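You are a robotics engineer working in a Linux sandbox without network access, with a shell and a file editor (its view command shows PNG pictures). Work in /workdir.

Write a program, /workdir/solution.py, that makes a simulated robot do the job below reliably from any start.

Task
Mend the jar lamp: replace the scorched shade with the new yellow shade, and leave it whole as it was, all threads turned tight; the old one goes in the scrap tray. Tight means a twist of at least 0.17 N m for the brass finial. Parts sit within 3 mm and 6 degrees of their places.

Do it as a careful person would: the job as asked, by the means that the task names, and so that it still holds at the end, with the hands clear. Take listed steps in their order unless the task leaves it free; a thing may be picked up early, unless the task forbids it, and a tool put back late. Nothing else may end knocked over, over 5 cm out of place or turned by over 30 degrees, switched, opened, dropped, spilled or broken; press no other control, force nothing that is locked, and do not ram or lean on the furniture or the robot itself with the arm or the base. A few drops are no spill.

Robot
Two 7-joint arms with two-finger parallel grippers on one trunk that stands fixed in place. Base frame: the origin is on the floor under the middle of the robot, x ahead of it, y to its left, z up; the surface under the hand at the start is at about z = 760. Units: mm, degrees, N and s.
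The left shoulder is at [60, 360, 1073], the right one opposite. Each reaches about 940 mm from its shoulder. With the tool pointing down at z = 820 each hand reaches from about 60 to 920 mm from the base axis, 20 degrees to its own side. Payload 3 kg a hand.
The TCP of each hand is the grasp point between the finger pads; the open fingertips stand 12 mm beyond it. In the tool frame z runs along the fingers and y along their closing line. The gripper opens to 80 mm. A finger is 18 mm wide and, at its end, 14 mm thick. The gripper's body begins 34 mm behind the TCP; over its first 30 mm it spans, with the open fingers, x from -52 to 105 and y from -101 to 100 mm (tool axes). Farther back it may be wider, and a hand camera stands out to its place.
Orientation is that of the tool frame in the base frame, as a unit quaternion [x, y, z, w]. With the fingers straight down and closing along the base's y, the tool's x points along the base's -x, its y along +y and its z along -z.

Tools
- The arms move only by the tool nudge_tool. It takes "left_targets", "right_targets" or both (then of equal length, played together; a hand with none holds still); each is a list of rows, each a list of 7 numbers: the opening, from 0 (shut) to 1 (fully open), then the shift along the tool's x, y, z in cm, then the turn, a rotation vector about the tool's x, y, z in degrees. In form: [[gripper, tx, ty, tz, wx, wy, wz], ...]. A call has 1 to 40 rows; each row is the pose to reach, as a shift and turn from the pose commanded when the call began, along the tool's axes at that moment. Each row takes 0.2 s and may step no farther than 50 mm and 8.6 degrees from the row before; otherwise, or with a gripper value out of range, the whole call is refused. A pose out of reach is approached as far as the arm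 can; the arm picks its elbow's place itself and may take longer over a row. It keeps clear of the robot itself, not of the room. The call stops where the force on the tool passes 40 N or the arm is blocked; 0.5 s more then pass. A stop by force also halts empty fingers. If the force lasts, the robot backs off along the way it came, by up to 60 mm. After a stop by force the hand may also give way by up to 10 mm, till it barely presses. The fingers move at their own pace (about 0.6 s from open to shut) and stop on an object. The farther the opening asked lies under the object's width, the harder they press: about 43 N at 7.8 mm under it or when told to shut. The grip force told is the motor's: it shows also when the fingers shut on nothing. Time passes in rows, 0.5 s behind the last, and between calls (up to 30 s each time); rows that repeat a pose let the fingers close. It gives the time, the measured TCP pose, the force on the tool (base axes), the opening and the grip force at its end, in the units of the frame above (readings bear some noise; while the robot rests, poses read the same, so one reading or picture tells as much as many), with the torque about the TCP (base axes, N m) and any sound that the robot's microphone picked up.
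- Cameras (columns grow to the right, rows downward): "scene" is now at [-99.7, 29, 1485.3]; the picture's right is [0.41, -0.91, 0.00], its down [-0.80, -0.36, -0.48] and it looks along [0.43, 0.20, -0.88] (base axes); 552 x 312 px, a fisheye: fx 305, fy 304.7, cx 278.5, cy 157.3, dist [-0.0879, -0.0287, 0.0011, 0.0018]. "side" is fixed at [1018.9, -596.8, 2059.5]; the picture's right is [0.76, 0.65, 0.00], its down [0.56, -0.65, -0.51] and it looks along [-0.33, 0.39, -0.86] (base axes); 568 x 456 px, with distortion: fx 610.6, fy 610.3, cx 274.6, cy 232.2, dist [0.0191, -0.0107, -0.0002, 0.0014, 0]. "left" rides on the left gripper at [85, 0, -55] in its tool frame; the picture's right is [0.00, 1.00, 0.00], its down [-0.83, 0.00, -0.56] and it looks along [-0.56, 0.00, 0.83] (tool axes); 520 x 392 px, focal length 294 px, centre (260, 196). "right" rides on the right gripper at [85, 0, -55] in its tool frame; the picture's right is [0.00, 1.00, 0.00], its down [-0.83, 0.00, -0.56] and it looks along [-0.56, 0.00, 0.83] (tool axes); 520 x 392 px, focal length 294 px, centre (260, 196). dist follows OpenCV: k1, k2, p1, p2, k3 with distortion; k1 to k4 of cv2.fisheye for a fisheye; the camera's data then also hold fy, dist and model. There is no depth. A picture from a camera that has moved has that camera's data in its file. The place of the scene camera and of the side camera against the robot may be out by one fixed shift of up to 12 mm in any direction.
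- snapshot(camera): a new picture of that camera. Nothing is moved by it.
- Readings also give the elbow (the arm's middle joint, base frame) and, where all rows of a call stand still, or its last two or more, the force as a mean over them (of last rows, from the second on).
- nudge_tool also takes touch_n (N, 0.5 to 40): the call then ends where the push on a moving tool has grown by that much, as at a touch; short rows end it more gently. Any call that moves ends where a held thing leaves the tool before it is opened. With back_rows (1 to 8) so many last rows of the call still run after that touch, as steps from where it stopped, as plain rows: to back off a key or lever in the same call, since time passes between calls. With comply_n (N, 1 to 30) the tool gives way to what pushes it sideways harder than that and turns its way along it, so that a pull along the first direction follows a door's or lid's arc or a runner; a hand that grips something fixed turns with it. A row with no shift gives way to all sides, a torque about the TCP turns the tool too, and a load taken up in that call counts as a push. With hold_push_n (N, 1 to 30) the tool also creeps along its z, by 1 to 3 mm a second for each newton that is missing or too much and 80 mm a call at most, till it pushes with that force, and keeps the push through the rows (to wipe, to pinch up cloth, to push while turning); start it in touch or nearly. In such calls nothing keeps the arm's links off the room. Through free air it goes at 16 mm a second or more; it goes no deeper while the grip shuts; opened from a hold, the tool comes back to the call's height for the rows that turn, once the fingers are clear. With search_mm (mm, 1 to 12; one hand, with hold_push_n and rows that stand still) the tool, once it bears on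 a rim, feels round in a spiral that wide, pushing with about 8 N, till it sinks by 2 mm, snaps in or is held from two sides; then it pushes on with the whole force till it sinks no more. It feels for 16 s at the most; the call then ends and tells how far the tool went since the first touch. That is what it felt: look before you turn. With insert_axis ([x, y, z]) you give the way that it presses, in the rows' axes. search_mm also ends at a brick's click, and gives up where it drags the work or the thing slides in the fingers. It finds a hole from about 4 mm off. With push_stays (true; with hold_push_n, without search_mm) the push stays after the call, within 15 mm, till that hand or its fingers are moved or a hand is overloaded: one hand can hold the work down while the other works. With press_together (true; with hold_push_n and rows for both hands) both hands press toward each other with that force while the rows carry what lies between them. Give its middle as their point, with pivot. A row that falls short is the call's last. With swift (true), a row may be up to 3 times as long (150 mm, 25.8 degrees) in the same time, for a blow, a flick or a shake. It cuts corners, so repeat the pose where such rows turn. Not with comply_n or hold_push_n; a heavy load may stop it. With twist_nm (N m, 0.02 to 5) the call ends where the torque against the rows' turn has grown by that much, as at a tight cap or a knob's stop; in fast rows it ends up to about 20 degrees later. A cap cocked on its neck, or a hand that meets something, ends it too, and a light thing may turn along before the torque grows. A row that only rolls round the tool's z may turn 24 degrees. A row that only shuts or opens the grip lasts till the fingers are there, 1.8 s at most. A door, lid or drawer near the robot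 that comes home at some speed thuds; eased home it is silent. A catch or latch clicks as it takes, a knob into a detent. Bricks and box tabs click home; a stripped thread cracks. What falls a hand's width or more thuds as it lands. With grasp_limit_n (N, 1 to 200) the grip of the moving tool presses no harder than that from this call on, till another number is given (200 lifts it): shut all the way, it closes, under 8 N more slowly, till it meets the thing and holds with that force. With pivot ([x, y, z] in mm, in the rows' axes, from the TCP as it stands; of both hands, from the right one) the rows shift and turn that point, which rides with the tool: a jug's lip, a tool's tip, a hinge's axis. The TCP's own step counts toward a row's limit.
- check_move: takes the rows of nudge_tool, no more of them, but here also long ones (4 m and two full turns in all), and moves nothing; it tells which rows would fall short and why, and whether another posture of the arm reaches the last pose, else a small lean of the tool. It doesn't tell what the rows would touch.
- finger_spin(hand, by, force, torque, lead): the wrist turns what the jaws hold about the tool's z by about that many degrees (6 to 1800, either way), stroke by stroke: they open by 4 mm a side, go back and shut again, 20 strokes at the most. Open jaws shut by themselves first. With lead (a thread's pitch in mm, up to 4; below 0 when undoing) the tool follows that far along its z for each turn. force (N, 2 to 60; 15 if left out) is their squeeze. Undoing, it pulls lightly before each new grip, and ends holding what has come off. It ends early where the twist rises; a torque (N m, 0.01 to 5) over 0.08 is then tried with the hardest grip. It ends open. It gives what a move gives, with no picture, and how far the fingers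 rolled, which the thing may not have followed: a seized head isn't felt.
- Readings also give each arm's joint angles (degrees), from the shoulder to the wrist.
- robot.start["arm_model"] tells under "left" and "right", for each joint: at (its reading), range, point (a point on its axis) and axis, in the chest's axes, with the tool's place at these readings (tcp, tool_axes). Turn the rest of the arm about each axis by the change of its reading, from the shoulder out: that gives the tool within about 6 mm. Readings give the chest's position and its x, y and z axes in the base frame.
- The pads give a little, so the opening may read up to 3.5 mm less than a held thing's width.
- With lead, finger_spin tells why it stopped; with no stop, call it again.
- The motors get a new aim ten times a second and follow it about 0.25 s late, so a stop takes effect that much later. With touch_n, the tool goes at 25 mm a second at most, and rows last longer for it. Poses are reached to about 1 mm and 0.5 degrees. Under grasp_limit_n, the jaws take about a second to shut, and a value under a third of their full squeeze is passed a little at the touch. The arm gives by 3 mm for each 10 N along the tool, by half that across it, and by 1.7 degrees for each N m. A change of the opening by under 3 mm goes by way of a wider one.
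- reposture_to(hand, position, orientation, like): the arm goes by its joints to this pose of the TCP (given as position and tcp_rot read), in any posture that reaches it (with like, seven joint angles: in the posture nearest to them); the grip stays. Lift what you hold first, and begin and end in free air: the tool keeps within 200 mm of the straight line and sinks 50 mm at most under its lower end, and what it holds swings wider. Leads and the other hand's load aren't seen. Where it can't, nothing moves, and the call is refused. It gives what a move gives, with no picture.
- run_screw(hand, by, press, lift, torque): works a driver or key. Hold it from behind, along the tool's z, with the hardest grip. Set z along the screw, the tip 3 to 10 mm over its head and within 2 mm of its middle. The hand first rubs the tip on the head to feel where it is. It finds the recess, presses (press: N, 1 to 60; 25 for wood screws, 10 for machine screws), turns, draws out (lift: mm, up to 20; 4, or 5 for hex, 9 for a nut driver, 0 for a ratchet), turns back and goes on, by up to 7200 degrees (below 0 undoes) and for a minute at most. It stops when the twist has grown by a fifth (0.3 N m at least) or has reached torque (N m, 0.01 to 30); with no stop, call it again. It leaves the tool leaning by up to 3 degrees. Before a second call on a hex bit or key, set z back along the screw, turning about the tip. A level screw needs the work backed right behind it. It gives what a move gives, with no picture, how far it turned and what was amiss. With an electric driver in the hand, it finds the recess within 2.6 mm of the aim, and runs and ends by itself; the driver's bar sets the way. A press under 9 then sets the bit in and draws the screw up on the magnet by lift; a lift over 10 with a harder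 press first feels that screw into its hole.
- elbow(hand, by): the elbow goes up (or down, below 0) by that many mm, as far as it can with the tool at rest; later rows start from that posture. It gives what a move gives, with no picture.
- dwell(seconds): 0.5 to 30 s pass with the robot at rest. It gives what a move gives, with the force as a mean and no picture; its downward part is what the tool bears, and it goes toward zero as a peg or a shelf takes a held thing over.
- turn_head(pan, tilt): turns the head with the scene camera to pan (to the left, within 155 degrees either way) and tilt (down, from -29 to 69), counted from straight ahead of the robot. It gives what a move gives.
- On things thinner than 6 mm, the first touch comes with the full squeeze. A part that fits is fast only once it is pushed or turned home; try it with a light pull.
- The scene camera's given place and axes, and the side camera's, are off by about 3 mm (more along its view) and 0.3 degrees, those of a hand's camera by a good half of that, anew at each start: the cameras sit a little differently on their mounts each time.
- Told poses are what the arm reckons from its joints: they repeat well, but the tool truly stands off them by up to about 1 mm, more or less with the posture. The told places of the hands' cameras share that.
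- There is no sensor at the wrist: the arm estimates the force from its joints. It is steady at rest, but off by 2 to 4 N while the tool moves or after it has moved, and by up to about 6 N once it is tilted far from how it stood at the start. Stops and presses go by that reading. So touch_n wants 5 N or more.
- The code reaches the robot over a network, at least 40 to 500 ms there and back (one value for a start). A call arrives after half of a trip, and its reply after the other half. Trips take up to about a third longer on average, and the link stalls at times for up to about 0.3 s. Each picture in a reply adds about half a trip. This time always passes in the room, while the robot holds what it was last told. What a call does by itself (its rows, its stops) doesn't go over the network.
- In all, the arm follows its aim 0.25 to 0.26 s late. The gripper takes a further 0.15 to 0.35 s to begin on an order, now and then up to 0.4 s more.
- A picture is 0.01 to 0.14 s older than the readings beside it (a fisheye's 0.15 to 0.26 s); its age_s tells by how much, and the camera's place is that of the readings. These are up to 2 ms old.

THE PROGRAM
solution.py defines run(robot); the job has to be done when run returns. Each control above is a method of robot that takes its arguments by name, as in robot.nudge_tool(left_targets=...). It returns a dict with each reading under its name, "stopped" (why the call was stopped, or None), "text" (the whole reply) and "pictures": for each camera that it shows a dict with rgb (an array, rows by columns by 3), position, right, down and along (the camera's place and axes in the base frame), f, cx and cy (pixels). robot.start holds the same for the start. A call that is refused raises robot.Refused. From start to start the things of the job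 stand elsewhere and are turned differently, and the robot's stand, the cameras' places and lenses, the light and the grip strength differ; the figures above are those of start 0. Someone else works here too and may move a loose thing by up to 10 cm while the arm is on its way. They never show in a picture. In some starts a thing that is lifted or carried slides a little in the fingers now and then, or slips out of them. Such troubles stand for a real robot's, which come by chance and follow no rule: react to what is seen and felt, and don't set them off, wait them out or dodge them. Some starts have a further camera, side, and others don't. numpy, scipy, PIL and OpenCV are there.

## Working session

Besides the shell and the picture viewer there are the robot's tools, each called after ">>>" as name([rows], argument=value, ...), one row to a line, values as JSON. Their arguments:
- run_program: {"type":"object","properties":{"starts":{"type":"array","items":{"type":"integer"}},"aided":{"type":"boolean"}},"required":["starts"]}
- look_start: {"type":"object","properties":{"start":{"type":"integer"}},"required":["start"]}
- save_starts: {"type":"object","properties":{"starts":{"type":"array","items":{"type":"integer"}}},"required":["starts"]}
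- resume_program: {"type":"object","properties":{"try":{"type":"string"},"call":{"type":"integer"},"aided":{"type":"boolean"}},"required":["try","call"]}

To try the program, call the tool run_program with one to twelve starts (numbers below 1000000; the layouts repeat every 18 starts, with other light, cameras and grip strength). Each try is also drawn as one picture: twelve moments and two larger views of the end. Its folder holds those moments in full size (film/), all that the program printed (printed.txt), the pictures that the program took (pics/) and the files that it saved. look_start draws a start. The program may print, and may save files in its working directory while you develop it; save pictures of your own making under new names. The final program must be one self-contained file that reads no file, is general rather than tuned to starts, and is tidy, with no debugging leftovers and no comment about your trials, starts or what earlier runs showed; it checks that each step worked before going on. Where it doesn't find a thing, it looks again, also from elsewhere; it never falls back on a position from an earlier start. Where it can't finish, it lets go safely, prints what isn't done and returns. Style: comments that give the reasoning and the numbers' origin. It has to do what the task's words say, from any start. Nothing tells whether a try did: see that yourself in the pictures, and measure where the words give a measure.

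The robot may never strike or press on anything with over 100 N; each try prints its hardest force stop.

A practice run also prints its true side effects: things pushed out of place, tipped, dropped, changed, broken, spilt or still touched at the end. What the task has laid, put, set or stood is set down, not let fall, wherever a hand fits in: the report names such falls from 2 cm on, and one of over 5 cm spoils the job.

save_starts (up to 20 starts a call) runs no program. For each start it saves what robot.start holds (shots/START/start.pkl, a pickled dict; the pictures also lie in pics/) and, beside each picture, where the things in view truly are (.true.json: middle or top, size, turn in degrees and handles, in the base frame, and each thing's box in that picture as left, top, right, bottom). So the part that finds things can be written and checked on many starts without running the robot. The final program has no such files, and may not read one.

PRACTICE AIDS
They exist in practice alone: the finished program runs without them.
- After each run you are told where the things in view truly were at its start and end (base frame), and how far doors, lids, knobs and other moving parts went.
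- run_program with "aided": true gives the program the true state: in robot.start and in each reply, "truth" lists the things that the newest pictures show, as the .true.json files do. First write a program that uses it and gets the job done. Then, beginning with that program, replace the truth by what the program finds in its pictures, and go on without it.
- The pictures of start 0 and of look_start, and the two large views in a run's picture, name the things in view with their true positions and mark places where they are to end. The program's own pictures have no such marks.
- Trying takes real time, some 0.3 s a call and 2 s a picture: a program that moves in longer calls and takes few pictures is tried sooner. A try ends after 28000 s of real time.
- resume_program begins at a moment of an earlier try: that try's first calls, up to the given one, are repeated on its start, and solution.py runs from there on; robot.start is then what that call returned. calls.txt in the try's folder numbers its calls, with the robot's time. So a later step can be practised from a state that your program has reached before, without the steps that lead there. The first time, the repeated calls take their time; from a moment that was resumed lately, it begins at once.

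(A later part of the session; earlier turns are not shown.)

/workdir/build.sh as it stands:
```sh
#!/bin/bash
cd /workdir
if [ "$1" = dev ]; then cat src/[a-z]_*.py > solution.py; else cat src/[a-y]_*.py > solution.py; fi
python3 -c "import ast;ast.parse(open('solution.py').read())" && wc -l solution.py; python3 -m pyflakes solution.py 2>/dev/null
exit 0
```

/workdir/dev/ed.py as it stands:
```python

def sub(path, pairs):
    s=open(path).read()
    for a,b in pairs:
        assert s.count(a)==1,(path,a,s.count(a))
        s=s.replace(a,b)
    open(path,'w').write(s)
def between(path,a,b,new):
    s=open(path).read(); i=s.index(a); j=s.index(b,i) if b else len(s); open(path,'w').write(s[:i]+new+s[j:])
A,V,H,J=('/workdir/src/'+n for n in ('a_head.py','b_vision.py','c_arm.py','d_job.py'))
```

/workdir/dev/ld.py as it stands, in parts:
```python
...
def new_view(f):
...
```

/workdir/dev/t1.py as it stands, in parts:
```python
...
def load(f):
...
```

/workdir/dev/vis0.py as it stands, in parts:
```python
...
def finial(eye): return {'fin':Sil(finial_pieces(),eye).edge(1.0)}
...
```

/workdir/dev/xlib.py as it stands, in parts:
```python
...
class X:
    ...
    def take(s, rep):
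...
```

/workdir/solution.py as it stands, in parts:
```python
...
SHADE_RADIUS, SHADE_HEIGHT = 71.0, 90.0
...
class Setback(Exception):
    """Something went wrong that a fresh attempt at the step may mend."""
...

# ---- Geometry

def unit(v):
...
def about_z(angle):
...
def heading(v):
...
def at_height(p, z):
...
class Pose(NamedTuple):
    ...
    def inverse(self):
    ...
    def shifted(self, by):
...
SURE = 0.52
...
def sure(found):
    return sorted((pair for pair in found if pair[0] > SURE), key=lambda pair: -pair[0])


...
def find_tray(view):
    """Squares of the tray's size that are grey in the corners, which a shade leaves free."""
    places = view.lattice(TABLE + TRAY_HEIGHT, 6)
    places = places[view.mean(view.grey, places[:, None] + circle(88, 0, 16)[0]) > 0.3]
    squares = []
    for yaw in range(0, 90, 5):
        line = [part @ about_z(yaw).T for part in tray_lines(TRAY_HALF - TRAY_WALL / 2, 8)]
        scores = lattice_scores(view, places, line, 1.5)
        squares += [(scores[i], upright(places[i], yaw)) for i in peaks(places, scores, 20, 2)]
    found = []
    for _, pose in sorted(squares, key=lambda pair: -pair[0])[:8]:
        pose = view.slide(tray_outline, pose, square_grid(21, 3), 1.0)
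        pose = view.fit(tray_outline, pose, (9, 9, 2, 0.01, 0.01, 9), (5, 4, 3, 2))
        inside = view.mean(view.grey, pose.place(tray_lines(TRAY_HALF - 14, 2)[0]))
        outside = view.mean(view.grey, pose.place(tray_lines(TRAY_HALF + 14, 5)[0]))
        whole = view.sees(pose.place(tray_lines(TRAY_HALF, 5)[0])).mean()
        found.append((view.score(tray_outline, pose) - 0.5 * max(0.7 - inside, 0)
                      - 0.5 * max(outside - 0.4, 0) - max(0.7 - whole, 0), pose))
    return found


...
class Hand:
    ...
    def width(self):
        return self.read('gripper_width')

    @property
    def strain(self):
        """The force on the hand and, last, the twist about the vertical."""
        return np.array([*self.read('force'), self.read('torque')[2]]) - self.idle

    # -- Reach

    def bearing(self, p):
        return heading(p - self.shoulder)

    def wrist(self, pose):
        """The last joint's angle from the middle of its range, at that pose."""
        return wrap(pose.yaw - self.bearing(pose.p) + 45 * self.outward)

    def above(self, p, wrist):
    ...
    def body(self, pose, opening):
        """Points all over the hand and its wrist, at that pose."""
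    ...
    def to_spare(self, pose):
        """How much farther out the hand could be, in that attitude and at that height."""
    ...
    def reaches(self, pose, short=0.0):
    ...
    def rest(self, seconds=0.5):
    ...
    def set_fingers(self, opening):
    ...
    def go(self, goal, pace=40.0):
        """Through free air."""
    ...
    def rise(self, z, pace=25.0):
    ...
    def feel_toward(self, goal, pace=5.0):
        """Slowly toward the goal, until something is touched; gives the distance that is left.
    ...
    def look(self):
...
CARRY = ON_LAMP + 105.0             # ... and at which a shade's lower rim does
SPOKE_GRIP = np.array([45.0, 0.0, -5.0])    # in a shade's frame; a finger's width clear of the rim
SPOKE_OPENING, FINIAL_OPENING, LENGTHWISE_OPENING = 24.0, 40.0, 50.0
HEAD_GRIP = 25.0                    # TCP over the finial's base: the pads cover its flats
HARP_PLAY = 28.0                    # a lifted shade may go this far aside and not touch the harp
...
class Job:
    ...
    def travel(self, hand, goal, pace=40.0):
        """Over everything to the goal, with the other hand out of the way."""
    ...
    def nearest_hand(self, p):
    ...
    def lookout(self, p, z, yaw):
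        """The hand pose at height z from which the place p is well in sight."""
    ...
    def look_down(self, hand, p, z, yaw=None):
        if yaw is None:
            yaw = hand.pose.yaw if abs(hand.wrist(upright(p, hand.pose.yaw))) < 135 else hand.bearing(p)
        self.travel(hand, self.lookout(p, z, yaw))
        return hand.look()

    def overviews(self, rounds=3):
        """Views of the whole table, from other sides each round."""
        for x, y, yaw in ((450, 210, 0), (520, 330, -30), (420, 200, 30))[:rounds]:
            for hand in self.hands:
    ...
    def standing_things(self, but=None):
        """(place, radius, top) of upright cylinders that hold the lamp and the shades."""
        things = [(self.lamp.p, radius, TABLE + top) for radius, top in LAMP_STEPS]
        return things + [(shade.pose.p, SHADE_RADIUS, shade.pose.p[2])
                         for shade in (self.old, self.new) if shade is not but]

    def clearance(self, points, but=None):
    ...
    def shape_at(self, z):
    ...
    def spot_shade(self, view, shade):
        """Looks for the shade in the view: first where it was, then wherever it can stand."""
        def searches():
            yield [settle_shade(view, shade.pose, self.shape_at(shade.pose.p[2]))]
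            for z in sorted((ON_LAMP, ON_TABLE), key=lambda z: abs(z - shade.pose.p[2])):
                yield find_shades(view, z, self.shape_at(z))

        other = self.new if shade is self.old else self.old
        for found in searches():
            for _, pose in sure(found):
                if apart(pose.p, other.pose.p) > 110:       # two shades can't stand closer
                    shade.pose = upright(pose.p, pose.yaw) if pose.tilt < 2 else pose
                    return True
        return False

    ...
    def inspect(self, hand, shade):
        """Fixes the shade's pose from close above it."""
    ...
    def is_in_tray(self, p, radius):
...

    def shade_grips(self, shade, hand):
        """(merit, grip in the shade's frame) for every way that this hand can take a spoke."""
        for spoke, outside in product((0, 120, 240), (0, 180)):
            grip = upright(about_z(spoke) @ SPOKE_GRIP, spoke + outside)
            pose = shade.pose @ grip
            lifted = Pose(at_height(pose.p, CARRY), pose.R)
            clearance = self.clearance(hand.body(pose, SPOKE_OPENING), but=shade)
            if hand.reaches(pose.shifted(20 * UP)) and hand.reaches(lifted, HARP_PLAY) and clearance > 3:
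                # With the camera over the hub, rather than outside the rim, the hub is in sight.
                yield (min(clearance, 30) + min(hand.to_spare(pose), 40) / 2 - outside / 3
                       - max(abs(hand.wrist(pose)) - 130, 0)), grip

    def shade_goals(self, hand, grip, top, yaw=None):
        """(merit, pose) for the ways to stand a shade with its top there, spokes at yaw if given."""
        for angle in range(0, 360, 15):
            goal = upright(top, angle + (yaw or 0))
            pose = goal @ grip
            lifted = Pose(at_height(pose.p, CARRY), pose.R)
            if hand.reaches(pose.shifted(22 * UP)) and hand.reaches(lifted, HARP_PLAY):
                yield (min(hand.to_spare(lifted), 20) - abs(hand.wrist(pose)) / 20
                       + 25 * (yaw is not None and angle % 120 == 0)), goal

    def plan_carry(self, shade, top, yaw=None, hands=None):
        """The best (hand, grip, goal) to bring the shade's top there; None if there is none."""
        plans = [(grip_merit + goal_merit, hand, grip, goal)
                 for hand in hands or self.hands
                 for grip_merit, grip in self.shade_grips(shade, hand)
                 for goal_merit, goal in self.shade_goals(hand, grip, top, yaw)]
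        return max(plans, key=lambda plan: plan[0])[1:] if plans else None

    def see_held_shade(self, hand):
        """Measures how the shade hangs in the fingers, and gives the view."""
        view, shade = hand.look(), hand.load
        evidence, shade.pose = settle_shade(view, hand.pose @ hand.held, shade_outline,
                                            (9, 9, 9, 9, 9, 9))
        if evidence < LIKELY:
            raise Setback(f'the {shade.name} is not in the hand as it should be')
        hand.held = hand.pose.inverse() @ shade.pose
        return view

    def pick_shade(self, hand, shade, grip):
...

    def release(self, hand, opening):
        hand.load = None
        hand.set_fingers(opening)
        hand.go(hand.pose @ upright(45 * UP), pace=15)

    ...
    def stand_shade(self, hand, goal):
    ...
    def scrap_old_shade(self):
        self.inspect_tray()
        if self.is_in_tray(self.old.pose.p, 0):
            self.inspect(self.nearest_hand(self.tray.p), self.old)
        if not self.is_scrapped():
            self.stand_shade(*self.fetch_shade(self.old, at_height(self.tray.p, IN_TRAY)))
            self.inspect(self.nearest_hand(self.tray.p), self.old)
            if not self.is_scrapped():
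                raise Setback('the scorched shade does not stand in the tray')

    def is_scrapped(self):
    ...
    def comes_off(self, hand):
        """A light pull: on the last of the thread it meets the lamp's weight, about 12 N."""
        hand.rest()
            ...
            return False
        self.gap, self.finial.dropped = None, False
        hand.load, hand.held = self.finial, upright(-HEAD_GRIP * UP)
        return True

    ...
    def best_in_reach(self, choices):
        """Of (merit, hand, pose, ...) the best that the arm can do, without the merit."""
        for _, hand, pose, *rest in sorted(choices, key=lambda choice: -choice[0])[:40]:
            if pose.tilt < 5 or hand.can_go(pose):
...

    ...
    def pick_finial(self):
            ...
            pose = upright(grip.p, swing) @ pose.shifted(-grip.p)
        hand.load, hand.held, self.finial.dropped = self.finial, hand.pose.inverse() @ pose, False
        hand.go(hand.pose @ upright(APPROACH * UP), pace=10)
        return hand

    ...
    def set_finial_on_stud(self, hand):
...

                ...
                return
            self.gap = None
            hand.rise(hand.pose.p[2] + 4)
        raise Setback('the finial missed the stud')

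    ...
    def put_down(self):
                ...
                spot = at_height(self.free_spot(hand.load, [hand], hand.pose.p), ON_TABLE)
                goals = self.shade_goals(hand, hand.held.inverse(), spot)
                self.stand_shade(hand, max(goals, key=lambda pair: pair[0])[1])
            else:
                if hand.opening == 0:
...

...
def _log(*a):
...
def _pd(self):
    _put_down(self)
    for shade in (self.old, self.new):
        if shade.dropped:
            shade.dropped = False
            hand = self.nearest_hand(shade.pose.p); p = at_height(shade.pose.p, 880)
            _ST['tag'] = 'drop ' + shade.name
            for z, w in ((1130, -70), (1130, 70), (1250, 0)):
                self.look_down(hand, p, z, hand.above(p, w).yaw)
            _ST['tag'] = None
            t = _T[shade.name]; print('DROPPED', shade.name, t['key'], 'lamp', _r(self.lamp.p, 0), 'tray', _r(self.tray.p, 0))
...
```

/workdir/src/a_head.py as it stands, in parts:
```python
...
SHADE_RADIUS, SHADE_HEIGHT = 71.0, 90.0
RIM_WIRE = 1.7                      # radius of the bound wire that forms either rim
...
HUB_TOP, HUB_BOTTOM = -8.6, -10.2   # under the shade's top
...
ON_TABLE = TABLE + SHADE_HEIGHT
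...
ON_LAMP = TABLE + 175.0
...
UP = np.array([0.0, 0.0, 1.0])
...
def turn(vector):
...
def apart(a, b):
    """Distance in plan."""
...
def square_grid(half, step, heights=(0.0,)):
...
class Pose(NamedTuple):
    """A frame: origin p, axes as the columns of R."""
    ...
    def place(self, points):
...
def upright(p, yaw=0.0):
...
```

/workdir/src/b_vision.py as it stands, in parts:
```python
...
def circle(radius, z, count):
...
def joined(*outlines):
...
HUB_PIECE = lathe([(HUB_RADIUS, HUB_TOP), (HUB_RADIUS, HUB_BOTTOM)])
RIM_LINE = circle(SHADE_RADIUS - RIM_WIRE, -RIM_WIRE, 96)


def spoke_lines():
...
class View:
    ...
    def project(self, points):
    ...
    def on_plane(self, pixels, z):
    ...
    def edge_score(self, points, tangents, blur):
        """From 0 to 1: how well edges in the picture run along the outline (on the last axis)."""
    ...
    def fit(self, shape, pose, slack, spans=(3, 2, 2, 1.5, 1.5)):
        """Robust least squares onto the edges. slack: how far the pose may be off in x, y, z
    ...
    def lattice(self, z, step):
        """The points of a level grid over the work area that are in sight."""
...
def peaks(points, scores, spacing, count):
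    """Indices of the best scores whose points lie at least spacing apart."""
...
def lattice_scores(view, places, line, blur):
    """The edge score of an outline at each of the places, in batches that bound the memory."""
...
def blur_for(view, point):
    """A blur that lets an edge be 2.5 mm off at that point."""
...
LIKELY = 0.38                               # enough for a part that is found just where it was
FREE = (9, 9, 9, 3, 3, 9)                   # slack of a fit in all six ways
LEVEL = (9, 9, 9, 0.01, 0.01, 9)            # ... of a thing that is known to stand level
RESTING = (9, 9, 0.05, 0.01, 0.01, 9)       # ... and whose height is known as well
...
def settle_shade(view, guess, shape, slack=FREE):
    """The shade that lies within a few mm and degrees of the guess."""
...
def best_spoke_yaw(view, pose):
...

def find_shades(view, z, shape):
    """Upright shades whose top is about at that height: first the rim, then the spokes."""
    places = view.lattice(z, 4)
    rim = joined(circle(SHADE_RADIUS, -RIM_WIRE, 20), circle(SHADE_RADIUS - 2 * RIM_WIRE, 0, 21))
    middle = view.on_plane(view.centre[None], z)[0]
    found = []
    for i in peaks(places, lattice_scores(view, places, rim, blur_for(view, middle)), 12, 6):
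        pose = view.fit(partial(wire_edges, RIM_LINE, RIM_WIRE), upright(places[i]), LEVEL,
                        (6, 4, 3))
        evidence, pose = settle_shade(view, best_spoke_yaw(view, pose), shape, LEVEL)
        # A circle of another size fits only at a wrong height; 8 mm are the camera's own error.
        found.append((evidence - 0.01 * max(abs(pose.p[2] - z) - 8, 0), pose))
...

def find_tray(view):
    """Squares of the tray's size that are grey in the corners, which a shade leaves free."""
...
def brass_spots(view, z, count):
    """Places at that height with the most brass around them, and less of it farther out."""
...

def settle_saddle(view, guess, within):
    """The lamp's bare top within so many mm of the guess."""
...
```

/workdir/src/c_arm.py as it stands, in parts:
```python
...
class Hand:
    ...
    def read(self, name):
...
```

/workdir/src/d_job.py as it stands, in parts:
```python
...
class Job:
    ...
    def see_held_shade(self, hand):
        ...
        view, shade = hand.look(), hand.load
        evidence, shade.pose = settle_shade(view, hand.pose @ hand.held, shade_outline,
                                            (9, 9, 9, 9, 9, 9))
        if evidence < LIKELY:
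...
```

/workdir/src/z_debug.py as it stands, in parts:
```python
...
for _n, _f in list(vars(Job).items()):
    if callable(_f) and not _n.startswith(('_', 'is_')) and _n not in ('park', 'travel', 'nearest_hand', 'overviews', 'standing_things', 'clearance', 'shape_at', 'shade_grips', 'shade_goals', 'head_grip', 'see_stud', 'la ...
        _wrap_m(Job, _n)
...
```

View /workdir/v/m.png

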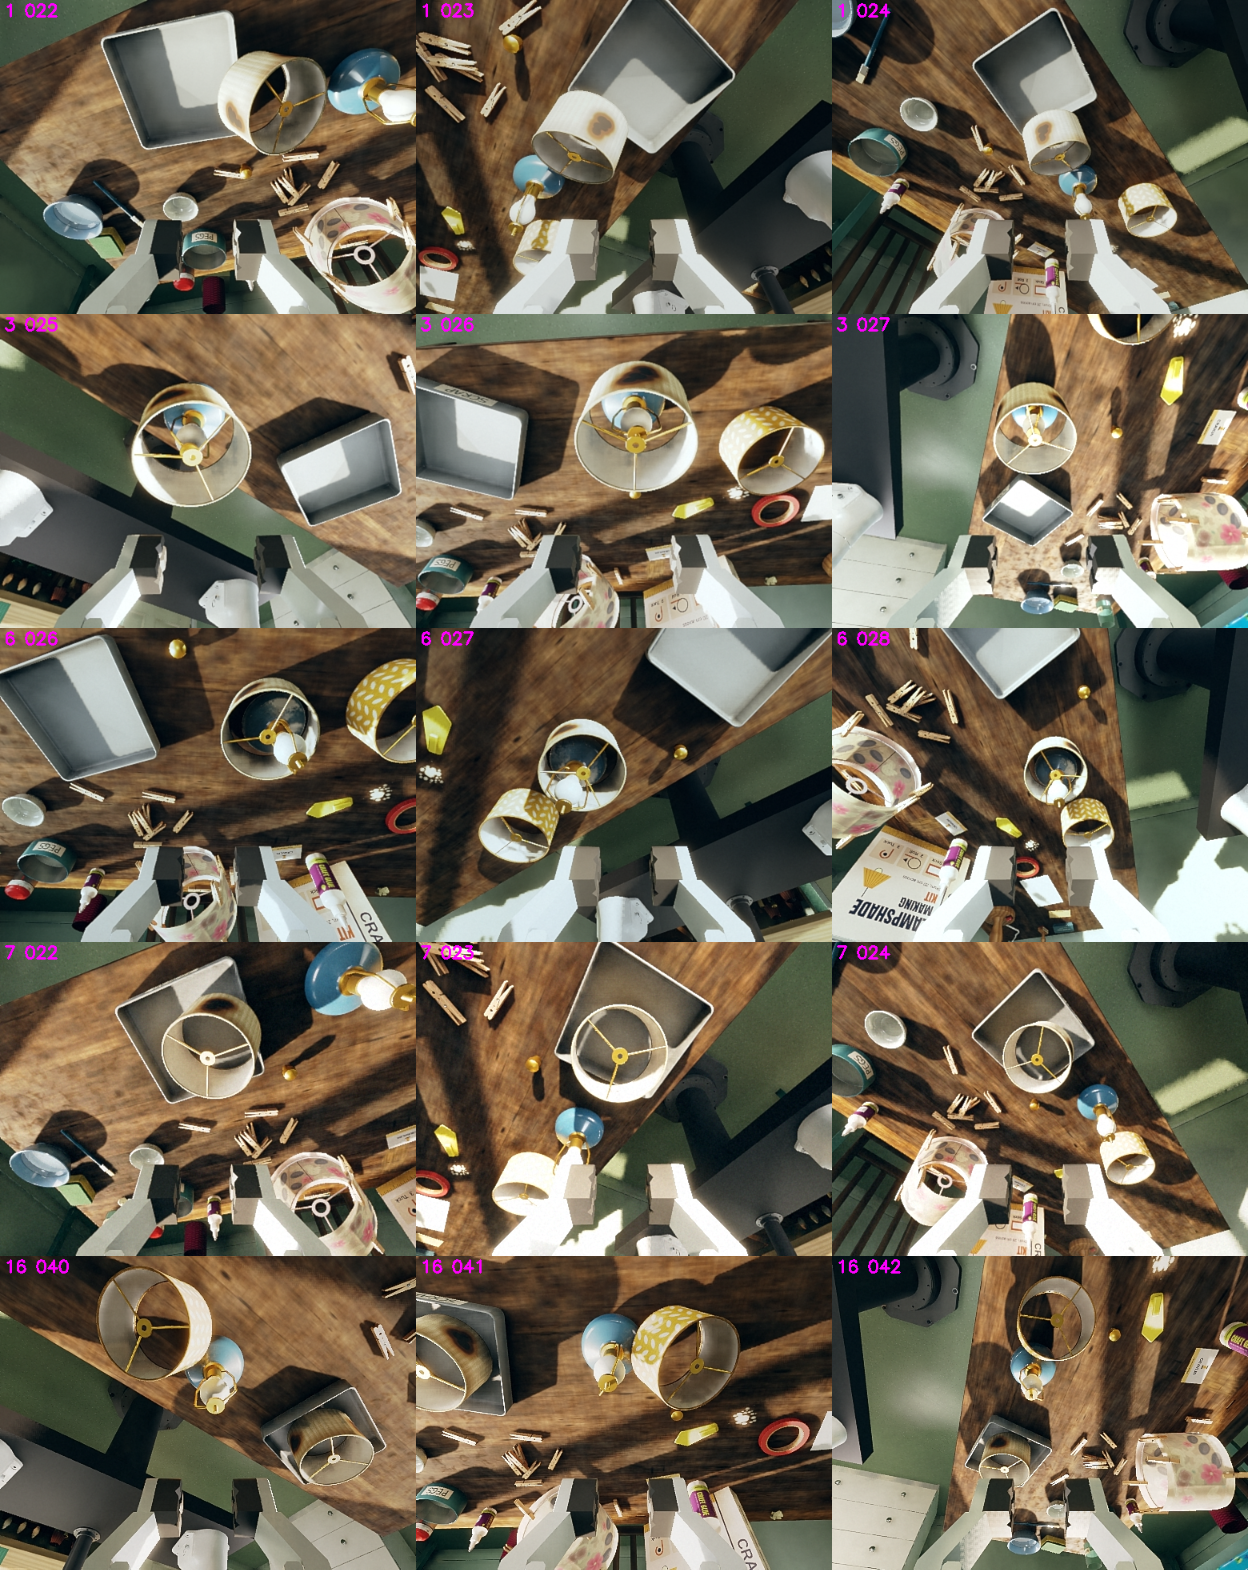

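```bash
cd /workdir && cat > /tmp/e.py <<'E'
exec(open('dev/ed.py').read())
sub(V,[
('''FREE = (9, 9, 9, 3, 3, 9)                   # slack of a fit in all six ways
''','''FREE = (9, 9, 9, 9, 9, 9)                   # slack of a fit in all six ways
'''),
('''def find_shades(view, z, shape):
    """Upright shades whose top is about at that height: first the rim, then the spokes."""
    places = view.lattice(z, 4)
    rim = joined(circle(SHADE_RADIUS, -RIM_WIRE, 20), circle(SHADE_RADIUS - 2 * RIM_WIRE, 0, 21))
    middle = view.on_plane(view.centre[None], z)[0]
    found = []
    for i in peaks(places, lattice_scores(view, places, rim, blur_for(view, middle)), 12, 6):
        pose = view.fit(partial(wire_edges, RIM_LINE, RIM_WIRE), upright(places[i]), LEVEL,
                        (6, 4, 3))
        evidence, pose = settle_shade(view, best_spoke_yaw(view, pose), shape, LEVEL)
''','''def shade_by_rim(view, guess, shape, slack):
    """First the rim, then the spokes, then the whole."""
    pose = view.fit(partial(wire_edges, RIM_LINE, RIM_WIRE), guess, slack, (6, 4, 3))
    return settle_shade(view, best_spoke_yaw(view, pose), shape, slack)


def find_shades(view, z, shape):
    """Upright shades whose top is about at that height."""
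    places = view.lattice(z, 4)
    blur = blur_for(view, view.on_plane(view.centre[None], z)[0])
    found = []
    for i in peaks(places, lattice_scores(view, places, ROUGH_RIM, blur), 12, 6):
        evidence, pose = shade_by_rim(view, upright(places[i]), shape, LEVEL)
'''),
('''RIM_LINE = circle(SHADE_RADIUS - RIM_WIRE, -RIM_WIRE, 96)
''','''RIM_LINE = circle(SHADE_RADIUS - RIM_WIRE, -RIM_WIRE, 96)
ROUGH_RIM = joined(circle(SHADE_RADIUS, -RIM_WIRE, 20), circle(SHADE_RADIUS - 2 * RIM_WIRE, 0, 21))
'''),
('''def settle_saddle(''','''def find_leaning_shades(view):
    """Shades that have fallen onto something: a rim around a brass hub, at any height and lean."""
    leans = turn(square_grid(36, 6))
    points, tangents = (part @ leans.transpose(0, 2, 1)
                        for part in (ROUGH_RIM[0] - HUB_TOP * UP, ROUGH_RIM[1]))
    found = []
    for spot in brass_spots(view, ON_TABLE + 30, 8):
        hubs = np.vstack([view.on_plane(view.project(spot)[None], z)
                          for z in np.arange(ON_TABLE - 15, ON_LAMP + 15, 6)])
        scores = view.edge_score(hubs[:, None, None] + points, tangents, blur_for(view, spot))
        for i in peaks(leans[:, :, 2], scores.max(0), 0.25, 3):     # leans 15 degrees apart
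            guess = Pose(hubs[scores[:, i].argmax()] - HUB_TOP * leans[i, :, 2], leans[i])
            found.append(shade_by_rim(view, guess, shade_outline, FREE))
    return found


def settle_saddle('''),
])
sub(J,[('''settle_shade(view, hand.pose @ hand.held, shade_outline,
                                            (9, 9, 9, 9, 9, 9))''','settle_shade(view, hand.pose @ hand.held, shade_outline)')])
E
python3 /tmp/e.py; cat > dev/t25.py <<'E'
exec(open('/workdir/dev/ld.py').read())
ims=[]
for s in (1,3,6,7,16):
    for f in sorted(glob.glob(f'/workdir/runs/026_start{s}/view_*.pkl'))[-3:]:
        v,t=new_view(f); T=t['yellow shade' if s==16 else 'scorched shade']; c=np.array(T['centre'])
        t0=time.process_time(); F=sorted(find_leaning_shades(v),key=lambda q:-q[0]); t1=time.process_time()-t0
        lev=sorted(find_shades(v,ON_TABLE,shade_outline)+find_shades(v,ON_LAMP,shade_outline),key=lambda q:-q[0])
        near=[q for q in F if apart(q[1].place(-45*UP),c)<60]; levn=[q for q in lev if apart(q[1].place(-45*UP),c)<60]
        tr=max(find_tray(v),key=lambda q:q[0],default=(0,0))[0]
        print(s,f[-7:-4],'true tilt',T['tilt'],'|',' | '.join(f"{e:.2f} d{np.linalg.norm(p.place(-45*UP)-c):.0f} t{p.tilt:.0f}" for e,p in near[:3]),'|| other',[round(e,2) for e,p in F if apart(p.place(-45*UP),c)>=60][:2],'level',[round(e,2) for e,p in levn[:1]],f'tray {tr:.2f} {t1:.1f}s')
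E
python3 dev/t25.py | sed 's/np.float64//g'
```

```text
1 022 true tilt 25 | 0.79 d2 t26 | 0.69 d13 t22 | 0.62 d3 t24 || other [(0.4), (0.39)] level [] tray 0.61 2.4s
1 023 true tilt 25 | 0.71 d3 t26 | 0.71 d3 t26 | 0.25 d108 t36 || other [(0.32), (0.24)] level [] tray 0.60 2.4s
1 024 true tilt 25 | 0.66 d4 t26 | 0.66 d4 t25 | 0.66 d4 t26 || other [(0.63), (0.63)] level [] tray 0.62 2.8s
3 025 true tilt 7 | 0.50 d12 t20 | 0.41 d22 t50 | 0.41 d32 t25 || other [(0.4), (0.28)] level [(0.52)] tray 0.71 2.1s
3 026 true tilt 7 | 0.57 d3 t3 | 0.53 d9 t8 | 0.31 d58 t47 || other [(0.81), (0.81)] level [(0.57)] tray 0.65 2.2s
3 027 true tilt 7 | 0.31 d126 t30 | 0.23 d117 t22 | 0.22 d107 t12 || other [(0.4), (0.37)] level [(0.55)] tray 0.56 2.4s
6 026 true tilt 11 | 0.69 d19 t14 | 0.55 d23 t29 | 0.34 d41 t38 || other [(0.43), (0.24)] level [(0.49)] tray 0.74 2.1s
6 027 true tilt 11 | 0.44 d46 t16 | 0.40 d47 t41 | 0.40 d29 t28 || other [(0.81), (0.81)] level [(0.67)] tray 0.45 2.1s
6 028 true tilt 11 | 0.74 d3 t10 | 0.73 d4 t10 | 0.41 d31 t57 || other [(0.72), (0.62)] level [(0.39)] tray 0.51 2.1s
7 022 true tilt 16 |  || other [(0.35), (0.35)] level [(0.53)] tray 0.56 2.2s
7 023 true tilt 16 | 0.81 d2 t16 | 0.81 d2 t16 | 0.75 d10 t23 || other [(0.47), (0.47)] level [(0.31)] tray 0.65 2.1s
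7 024 true tilt 16 | 0.84 d1 t16 | 0.77 d24 t41 | 0.77 d25 t42 || other [(0.4), (0.38)] level [(0.45)] tray 0.63 2.5s
16 040 true tilt 22 | 0.89 d0 t23 | 0.89 d0 t23 | 0.38 d33 t38 || other [(0.3), (0.28)] level [(0.57)] tray 0.51 2.3s
16 041 true tilt 22 | 0.86 d1 t22 | 0.86 d1 t22 | 0.86 d1 t22 || other [(0.28), (0.26)] level [] tray 0.46 2.2s
16 042 true tilt 22 | 0.81 d2 t23 | 0.81 d2 t23 | 0.46 d18 t17 || other [(0.5), (0.28)] level [(0.39)] tray 0.63 2.4s
```

```bash
cd /workdir && cat > /tmp/e.py <<'E'
exec(open('dev/ed.py').read())
sub(V,[
('''def find_leaning_shades(view):
    """Shades that have fallen onto something: a rim around a brass hub, at any height and lean."""
    leans = turn(square_grid(36, 6))
''','''def find_fallen_shades(view):
    """Shades at any height and lean: a rim around a hub. A hub shows by its brass or, where it
    glints white, by an upright shade that fits there more or less."""
    found = find_shades(view, ON_TABLE, shade_outline) + find_shades(view, ON_LAMP, shade_outline)
    spots = [pose.place(HUB_TOP * UP) for evidence, pose in found if evidence > LIKELY]
    leans = turn(square_grid(36, 6))
'''),
('''    found = []
    for spot in brass_spots(view, ON_TABLE + 30, 8):
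''','''    for spot in chain(spots, brass_spots(view, ON_TABLE + 30, 8)):
'''),
])
E
python3 /tmp/e.py; sed -i 's/find_leaning_shades/find_fallen_shades/' dev/t25.py; python3 dev/t25.py | sed 's/np.float64//g'
```

```text
1 022 true tilt 25 | 0.79 d2 t26 | 0.69 d13 t22 | 0.62 d3 t24 || other [(0.4), (0.39)] level [] tray 0.61 4.2s
1 023 true tilt 25 | 0.71 d3 t26 | 0.71 d3 t26 | 0.25 d108 t36 || other [(0.53), (0.46)] level [] tray 0.60 3.7s
1 024 true tilt 25 | 0.66 d4 t26 | 0.66 d4 t25 | 0.66 d4 t26 || other [(0.63), (0.63)] level [] tray 0.62 5.2s
3 025 true tilt 7 | 0.73 d2 t8 | 0.73 d2 t8 | 0.73 d1 t8 || other [(0.4), (0.28)] level [(0.52)] tray 0.71 3.9s
3 026 true tilt 7 | 0.77 d3 t7 | 0.77 d3 t7 | 0.57 d3 t3 || other [(0.81), (0.81)] level [(0.57)] tray 0.65 4.3s
3 027 true tilt 7 | 0.65 d1 t8 | 0.65 d1 t8 | 0.55 d6 t0 || other [(0.46), (0.45)] level [(0.55)] tray 0.56 4.4s
6 026 true tilt 11 | 0.77 d1 t11 | 0.77 d1 t11 | 0.72 d19 t23 || other [(0.43), (0.34)] level [(0.49)] tray 0.74 4.2s
6 027 true tilt 11 | 0.78 d1 t10 | 0.78 d1 t10 | 0.78 d1 t10 || other [(0.81), (0.81)] level [(0.67)] tray 0.45 5.7s
6 028 true tilt 11 | 0.74 d3 t10 | 0.74 d3 t10 | 0.73 d4 t10 || other [(0.72), (0.72)] level [(0.39)] tray 0.51 4.5s
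7 022 true tilt 16 | 0.77 d1 t16 | 0.77 d1 t16 | 0.77 d1 t16 || other [(0.35), (0.35)] level [(0.53)] tray 0.56 4.6s
7 023 true tilt 16 | 0.81 d2 t16 | 0.81 d2 t16 | 0.75 d10 t23 || other [(0.47), (0.47)] level [(0.31)] tray 0.65 4.5s
7 024 true tilt 16 | 0.84 d1 t16 | 0.84 d1 t16 | 0.77 d24 t41 || other [(0.64), (0.64)] level [(0.45)] tray 0.63 6.1s
16 040 true tilt 22 | 0.89 d0 t23 | 0.89 d0 t23 | 0.89 d0 t23 || other [(0.73), (0.73)] level [(0.57)] tray 0.51 5.2s
16 041 true tilt 22 | 0.86 d1 t22 | 0.86 d1 t22 | 0.86 d1 t22 || other [(0.66), (0.65)] level [] tray 0.46 4.2s
16 042 true tilt 22 | 0.81 d2 t23 | 0.81 d2 t23 | 0.81 d2 t23 || other [(0.61), (0.61)] level [(0.39)] tray 0.63 4.8s
```

```bash
cd /workdir && f=runs/026_start9/log.txt; n=$(grep -n "!! pick_shade Setback the yellow\|!! seat_shade" $f | tail -1 | cut -d: -f1); sed -n "$((n-16)),$((n))p" $f | sed -E 's/ +/ /g; s/ j7 \S+//' | cut -c1-230; echo; echo "held poses after pick, all runs:"; for f in runs/02[3-6]_*/log.txt; do grep -A40 ">> pick_shade" $f | grep -m3 " held " ; done | sed -E 's/.*held //' | awk -F'[(), ]+' '{printf "%.0f/%.0f ", $4, $8}' | tr ' ' '\n' | sort | uniq -c | sort -rn | awk '{printf "%s:%s  ", $2, $1}'
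```

```text
[ 458.0] >> spot_shade yellow shade
[ 458.0] settle_shade 0.84 (569.2,340.0,850.4) yaw 41.6 tilt 0.6 (0.1s)
[ 458.0] >> pick_shade left yellow shade 
[ 460.5] #272 l 1 rows (0.3,0.0,0.0,0.0,0.0,0.0,0.0) -> (566.8,341.8,911.6) yaw -46.4 tilt 0.5 F (-0.2,1.1,-1.5) Tz 0.04 w 24.0 0.1 
[ 462.4] #273 l 5 rows (0.3,0.1,0.0,-10.3,0.0,0.0,0.0) -> (567.4,341.6,1014.6) yaw -46.4 tilt 0.5 F (0.8,1.5,-2.2) Tz -0.05 w 24.0 0.1 
[ 465.6] #274 l 12 rows (0.3,-0.4,4.5,-0.0,0.4,-0.4,-88.0) -> (602.1,370.6,1014.6) yaw 42.1 tilt 0.3 F (-1.0,-0.2,0.4) Tz 0.12 w 24.0 0.1 
[ 467.3] #275 l 4 rows (0.3,-0.1,-0.1,12.4,-0.0,-0.3,0.5) -> (603.3,369.5,891.4) yaw 41.3 tilt 0.2 F (-2.7,1.6,0.1) Tz 0.08 w 24.0 0.0 
[ 468.7] #277 snapshot left view 46
[ 468.7] >> spot_shade yellow shade
[ 468.7] settle_shade 0.86 (569.0,339.8,850.3) yaw 41.5 tilt 0.2 (0.1s)
[ 470.4] #278 l 1 rows (0.3,0.0,0.1,2.4,-0.3,0.0,-0.3) -> (602.4,369.2,867.3) yaw 41.7 tilt 0.3 F (-0.1,1.5,-0.5) Tz -0.03 w 24.0 0.0 
[ 472.3] #279 l 5 rows (0.3,-0.0,0.0,2.2,0.2,0.2,0.2) {'touch_n': 6.0} -> (603.6,370.0,845.4) yaw 41.1 tilt 0.3 F (-0.4,0.6,-2.5) Tz 0.1 w 24.0 0.1 
[ 473.7] #280 l 1 rows (0.0,0.0,0.0,0.0,0.0,0.0,0.0) -> (603.6,369.9,845.4) yaw 41.2 tilt 0.3 F (1.6,1.5,-2.2) Tz 0.09 w 2.9 43.6 
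[ 473.7] TRUTH yellow shade ([570.0, 340.0, 805.0], -169.0, 0)
[ 475.6] #281 l 5 rows (0.0,0.0,0.0,-2.0,0.0,0.0,0.0) -> (603.4,370.0,865.5) yaw 41.2 tilt 0.2 F (-2.3,-0.6,-2.2) Tz -0.02 w 0.0 33.9 
[ 475.6] TRUTH yellow shade ([575.0, 345.0, 805.0], -169.0, 0)
[ 475.6] !! pick_shade Setback the yellow shade has left the fingers

held poses after pick, all runs:
6/0:35  5/0:35  5/1:11  6/1:9  4/0:4  4/4:3  3/4:3  7/0:2  4/3:2  7/1:1  6/2:1  5/3:1  5/2:1  4/1:1  3/3:1  3/2:1  2/4:1  2/3:1  -1/2:1  
```

```bash
cd /workdir && cat > /tmp/e.py <<'E'
exec(open('dev/ed.py').read())
sub(J,[
('''SPOKE_GRIP = np.array([45.0, 0.0, -5.0])    # in a shade's frame; a finger's width clear of the rim
''','''SPOKE_GRIP = np.array([45.0, 0.0, -7.0])    # in a shade's frame; a finger's width clear of the rim
'''),
('''            yaw = hand.pose.yaw if abs(hand.wrist(upright(p, hand.pose.yaw))) < 135 else hand.bearing(p)
        self.travel(hand, self.lookout(p, z, yaw))
''','''            yaw = hand.pose.yaw
            if abs(hand.wrist(upright(p, yaw))) > 135:
                yaw = hand.bearing(p)
        while self.clearance(hand.body(self.lookout(p, z, yaw), hand.opening)) < 3:
            z += 10
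        self.travel(hand, self.lookout(p, z, yaw))
'''),
('''        return things + [(shade.pose.p, SHADE_RADIUS, shade.pose.p[2])
                         for shade in (self.old, self.new) if shade is not but]
''','''        for shade in (self.old, self.new):
            if shade is not but:
                lean = np.sin(np.radians(shade.pose.tilt))
                things.append((shade.pose.place(-SHADE_HEIGHT / 2 * UP),
                               SHADE_RADIUS + lean * SHADE_HEIGHT / 2,
                               shade.pose.p[2] + lean * SHADE_RADIUS))
        return things
'''),
('''            yield [settle_shade(view, shade.pose, self.shape_at(shade.pose.p[2]))]
''','''            unmoved = [settle_shade(view, shade.pose, self.shape_at(shade.pose.p[2]))]
            yield unmoved + (find_fallen_shades(view) if shade.dropped else [])
'''),
('''                    shade.pose = upright(pose.p, pose.yaw) if pose.tilt < 2 else pose
''','''                    # The spokes are alike; the frame's x stays on the one that it was on.
                    pose @= upright(0 * UP, 120 * round((shade.pose.yaw - pose.yaw) / 120))
                    shade.pose = upright(pose.p, pose.yaw) if pose.tilt < 2 else pose
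'''),
('''        if self.is_in_tray(self.old.pose.p, 0):
            self.inspect(self.nearest_hand(self.tray.p), self.old)
        if not self.is_scrapped():
''','''        if self.is_in_tray(self.old.pose.p, 0):
            self.inspect(self.nearest_hand(self.tray.p), self.old)
        if self.old.dropped or not self.is_scrapped():      # it is to be set down, not let fall
'''),
('''                goals = self.shade_goals(hand, hand.held.inverse(), spot)
                self.stand_shade(hand, max(goals, key=lambda pair: pair[0])[1])
''','''                way = self.shade_goal(hand, hand.held.inverse(), spot)
                self.stand_shade(hand, way[1] if way else upright(spot, hand.load.pose.yaw))
'''),
])
between(J,'    def shade_grips','    def release','''    def shade_grips(self, shade, hand):
        """(merit, grip in the shade's frame) for every way that this hand can take a spoke.
        A shade that has fallen down over the harp is got at only with the hand leaning outward."""
        for spoke, lean, outside in product((0, 120, 240), {0, 25 * shade.dropped}, (0, 180)):
            grip = Pose(about_z(spoke) @ SPOKE_GRIP,
                        about_z(spoke) @ turn([0, lean, 0]) @ about_z(outside))
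            pose = shade.pose @ grip
            lifted = Pose(at_height(pose.p, CARRY), about_z(shade.pose.yaw) @ grip.R)
            clearance = self.clearance(hand.body(pose, SPOKE_OPENING), but=shade)
            if (clearance > 3 and hand.reaches(pose.shifted(20 * UP))
                    and hand.reaches(lifted, HARP_PLAY)):
                # With the camera over the hub, rather than outside the rim, the hub is in sight.
                yield (min(clearance, 30) + min(hand.to_spare(pose), 40) / 2 - outside / 3
                       - 4 * lean - max(abs(hand.wrist(pose)) - 130, 0)), grip

    def shade_goal(self, hand, grip, top, yaw=None):
        """The best (merit, pose) for a shade with its top there, spokes at yaw if that is given."""
        ways = []
        for angle in range(0, 360, 15):
            goal = upright(top, angle + (yaw or 0))
            pose = goal @ grip
            lifted = Pose(at_height(pose.p, CARRY), pose.R)
            if hand.reaches(pose.shifted(22 * UP)) and hand.reaches(lifted, HARP_PLAY):
                ways.append((min(hand.to_spare(lifted), 20) - abs(hand.wrist(pose)) / 20
                             + 25 * (yaw is not None and angle % 120 == 0), goal))
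        return max(ways, key=itemgetter(0), default=None)

    def plan_carry(self, shade, top, yaw=None, hands=None):
        """The best (hand, grip, goal) to bring the shade's top there; None if there is none."""
        plans = []
        for hand in hands or self.hands:
            for merit, grip in self.shade_grips(shade, hand):
                way = self.shade_goal(hand, grip, top, yaw)
                if way:
                    plans.append((merit + way[0], hand, shade.pose @ grip, grip, way[1]))
        plan = self.best_in_reach(plans)
        return plan and (plan[0], *plan[2:])

    def see_held_shade(self, hand):
        """Measures how the shade hangs in the fingers, where it may swing, and gives the view."""
        view, shade = hand.look(), hand.load
        swung = (hand.pose @ Pose(0 * UP, turn([0, a, 0])) @ hand.held for a in range(-24, 25, 8))
        evidence, shade.pose = max((settle_shade(view, guess, shade_outline) for guess in swung),
                                   key=itemgetter(0))
        if evidence < LIKELY:
            raise Setback(f'the {shade.name} is not in the hand as it should be')
        hand.held = hand.pose.inverse() @ shade.pose
        return view

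    def pick_shade(self, hand, shade, grip):
        hand.set_fingers(SPOKE_OPENING)
        self.travel(hand, shade.pose @ grip @ upright(45 * UP))
        expected = shade.pose
        if not self.spot_shade(hand.look(), shade) or apart(shade.pose.p, expected.p) > 6:
            raise Setback(f'the {shade.name} has been moved')
        hand.go(shade.pose @ grip @ upright(24 * UP))
        if hand.feel_toward(shade.pose @ grip) > 4:
            raise Setback(f'the fingers met something over the {shade.name}')
        hand.set_fingers(0)
        if not 1.2 < hand.width < 8:
            raise Setback(f'the fingers missed the spoke of the {shade.name}')
        hand.take(shade, shade.pose)
        if shade.pose.tilt < 2:
            hand.rise(hand.pose.p[2] + 20, pace=5)      # straight up, until the hub is off the stud
        else:       # along its axis until it is over what it leans on, and then upright
            raised = shade.pose @ upright(50 * UP)
            for pose in (raised, upright(raised.p, raised.yaw)):
                hand.go(pose @ hand.held.inverse(), pace=5)
        hand.rise(CARRY, pace=15)
        self.see_held_shade(hand)

''')
sub(J,[
('''        self.gap, self.finial.dropped = None, False
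        hand.load, hand.held = self.finial, upright(-HEAD_GRIP * UP)
''','''        self.gap = None
        hand.take(self.finial, hand.pose @ upright(-HEAD_GRIP * UP))
'''),
('''        hand.load, hand.held, self.finial.dropped = self.finial, hand.pose.inverse() @ pose, False
''','''        hand.take(self.finial, pose)
'''),
('sorted(choices, key=lambda choice: -choice[0])[:40]','best_first(choices)[:40]'),
])
sub(H,[('''    # -- Reach
''','''    def take(self, part, pose):
        """Notes that the fingers have shut on the part, which has that pose."""
        self.load, self.held, part.dropped = part, self.pose.inverse() @ pose, False

    # -- Reach
''')])
sub(V,[
('''    return sorted((pair for pair in found if pair[0] > SURE), key=lambda pair: -pair[0])
''','''    return best_first(pair for pair in found if pair[0] > SURE)
'''),
('sorted(squares, key=lambda pair: -pair[0])[:8]','best_first(squares)[:8]'),
])
sub(J,[
('return max(ways, key=itemgetter(0), default=None)','return best_first(ways)[0] if ways else None'),
('''        evidence, shade.pose = max((settle_shade(view, guess, shade_outline) for guess in swung),
                                   key=itemgetter(0))
''','''        evidence, shade.pose = best_first(settle_shade(view, guess, shade_outline)
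                                          for guess in swung)[0]
'''),
])
sub(A,[('''# ---- Geometry
''','''def best_first(choices):
    """Tuples that begin with a merit, in its order."""
    return sorted(choices, key=lambda choice: -choice[0])


# ---- Geometry
''')])
E
python3 /tmp/e.py; sed -i "s/'shade_goals'/'shade_goal'/" src/z_debug.py; ./build.sh dev; cat dev/fault.py >> solution.py; cat >> solution.py <<'E'
def FAULTS(rng):
    return {}
E
for s in 1 3 6 7 16; do echo -n "$s: "; grep -A14 FAULT runs/026_start$s/log.txt | grep -o '^\[.*\] #[0-9]*' | tail -1; done; grep -n FAULT -B2 -A8 runs/026_start6/log.txt | cut -c1-110; sed -n '160,170p' runs/026_start6/calls.txt | cut -c1-150
```

```text
1769 solution.py
1: [ 227.9] #163
3: [ 244.7] #176
6: [ 267.6] #174
7: [ 274.8] #165
16: [ 432.7] #255
288-[ 246.1]     held (-44.1,-0.1,6.2) yaw -119.8 tilt 0.1
289-[ 246.1] >> stand_shade right 
290:[ 246.1] FAULT scorched shade (541.6,46.1,1039.3) 0 4
291-[ 248.1] #162 r 4 rows (0.3,3.2,9.0,-0.0,0.1,-0.1,29.1)  -> (555.8,-48.1,1040.2) yaw 139.8 tilt 0.1 F (0.4
292-[ 248.1]       TRUTH scorched shade ([583.0, 21.0, 818.0], -167.0, 11)
293-[ 249.8] #163 dwell F (-0.4,0.2,0.0) T (0.14,-0.03,-0.24)
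294-[ 251.2] #164 r 1 rows (0.0,0.0,0.0,0.0,0.0,0.0,0.0)  -> (555.3,-48.2,1039.8) yaw 139.9 tilt 0.2 F (-0.2,-
295-[ 252.4] !! stand_shade Setback the scorched shade has left the fingers
296-[ 252.4] !! scrap_old_shade Setback the scorched shade has left the fingers
297-[ 252.4] >> put_down
298-[ 253.7] #166 r 1 rows (0.3,0.0,0.0,0.0,0.0,0.0,0.0)  -> (555.3,-48.2,1039.8) yaw 139.9 tilt 0.2 F (-0.5,-
160 246.1 s dwell
161 246.3 s snapshot
162 248.1 s nudge_tool
163 249.8 s dwell
164 251.2 s nudge_tool
165 252.4 s dwell
166 253.7 s nudge_tool
167 258.4 s nudge_tool
168 259.3 s nudge_tool
169 260.5 s dwell
170 260.8 s snapshot
```

```bash
cd /workdir && cat > dev/fault2.py <<'E'

# practice only: drops a shade at chosen places. PLAN(rng) -> {shade name: [(base, distance), ...]}
_pick = Job.pick_shade; _F = {}
def _fpick(self, hand, shade, grip):
    if not _F:
        _F['rng'] = np.random.default_rng(int(np.asarray(hand.robot.start['pictures']['left']['rgb'], int).sum())); _F['plan'] = PLAN(_F['rng'])
    _pick(self, hand, shade, grip)
    if _F['plan'].get(shade.name):
        base, d = _F['plan'][shade.name].pop(0)
        goal = self.tray.p if shade is self.old else _F.setdefault('home', _T[shade.name]['first'])
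        a = heading(np.array(goal) - self.lamp.p) + _F['rng'].uniform(-25, 25) + 180 * (base == 'tray')
        p = getattr(self, base).p + about_z(a) @ [d, 0, 0]
        pose = upright(at_height(p, CARRY + 7), shade.pose.yaw) @ hand.held.inverse()
        if not hand.reaches(pose): return
        self.travel(hand, pose, pace=25)
        _log('FAULT', shade.name, base, d)
        key = hand.side + '_targets'
        hand.robot.nudge_tool(**{key: [[0.3, 0, 0, 0, 0, 0, 0]]}); hand.robot.dwell(seconds=1.5)
        hand.robot.nudge_tool(**{key: [[0, 0, 0, 0, 0, 0, 0]]})
        t = _T[shade.name]; print('DROP', shade.name[:3], base, d, '->', 'z', t['key'][0][2], 'tilt', t['tilt'], 'd', round(float(apart(t['key'][0], getattr(self, base).p))))
        hand.rest()
Job.pick_shade = _fpick
_survey = Job.survey
def _fs(self):
    _survey(self); _T['yellow shade']['first'] = self.new.pose.p; _F0.append(self.new.pose.p)
_F0 = []
Job.survey = _fs
E
sed -i "s/_F.setdefault('home', _T\[shade.name\]\['first'\])/_F0[0]/; s/_T\['yellow shade'\]\['first'\] = self.new.pose.p; //" dev/fault2.py
./build.sh dev; cat dev/fault2.py >> solution.py; cat >> solution.py <<'E'
def PLAN(rng):
    r = lambda a, b: int(rng.uniform(a, b))
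    return {'scorched shade': [('lamp', r(10, 50)), ('tray', r(30, 150))], 'yellow shade': [('lamp', r(60, 125))]}
E
```

```text
1769 solution.py
```

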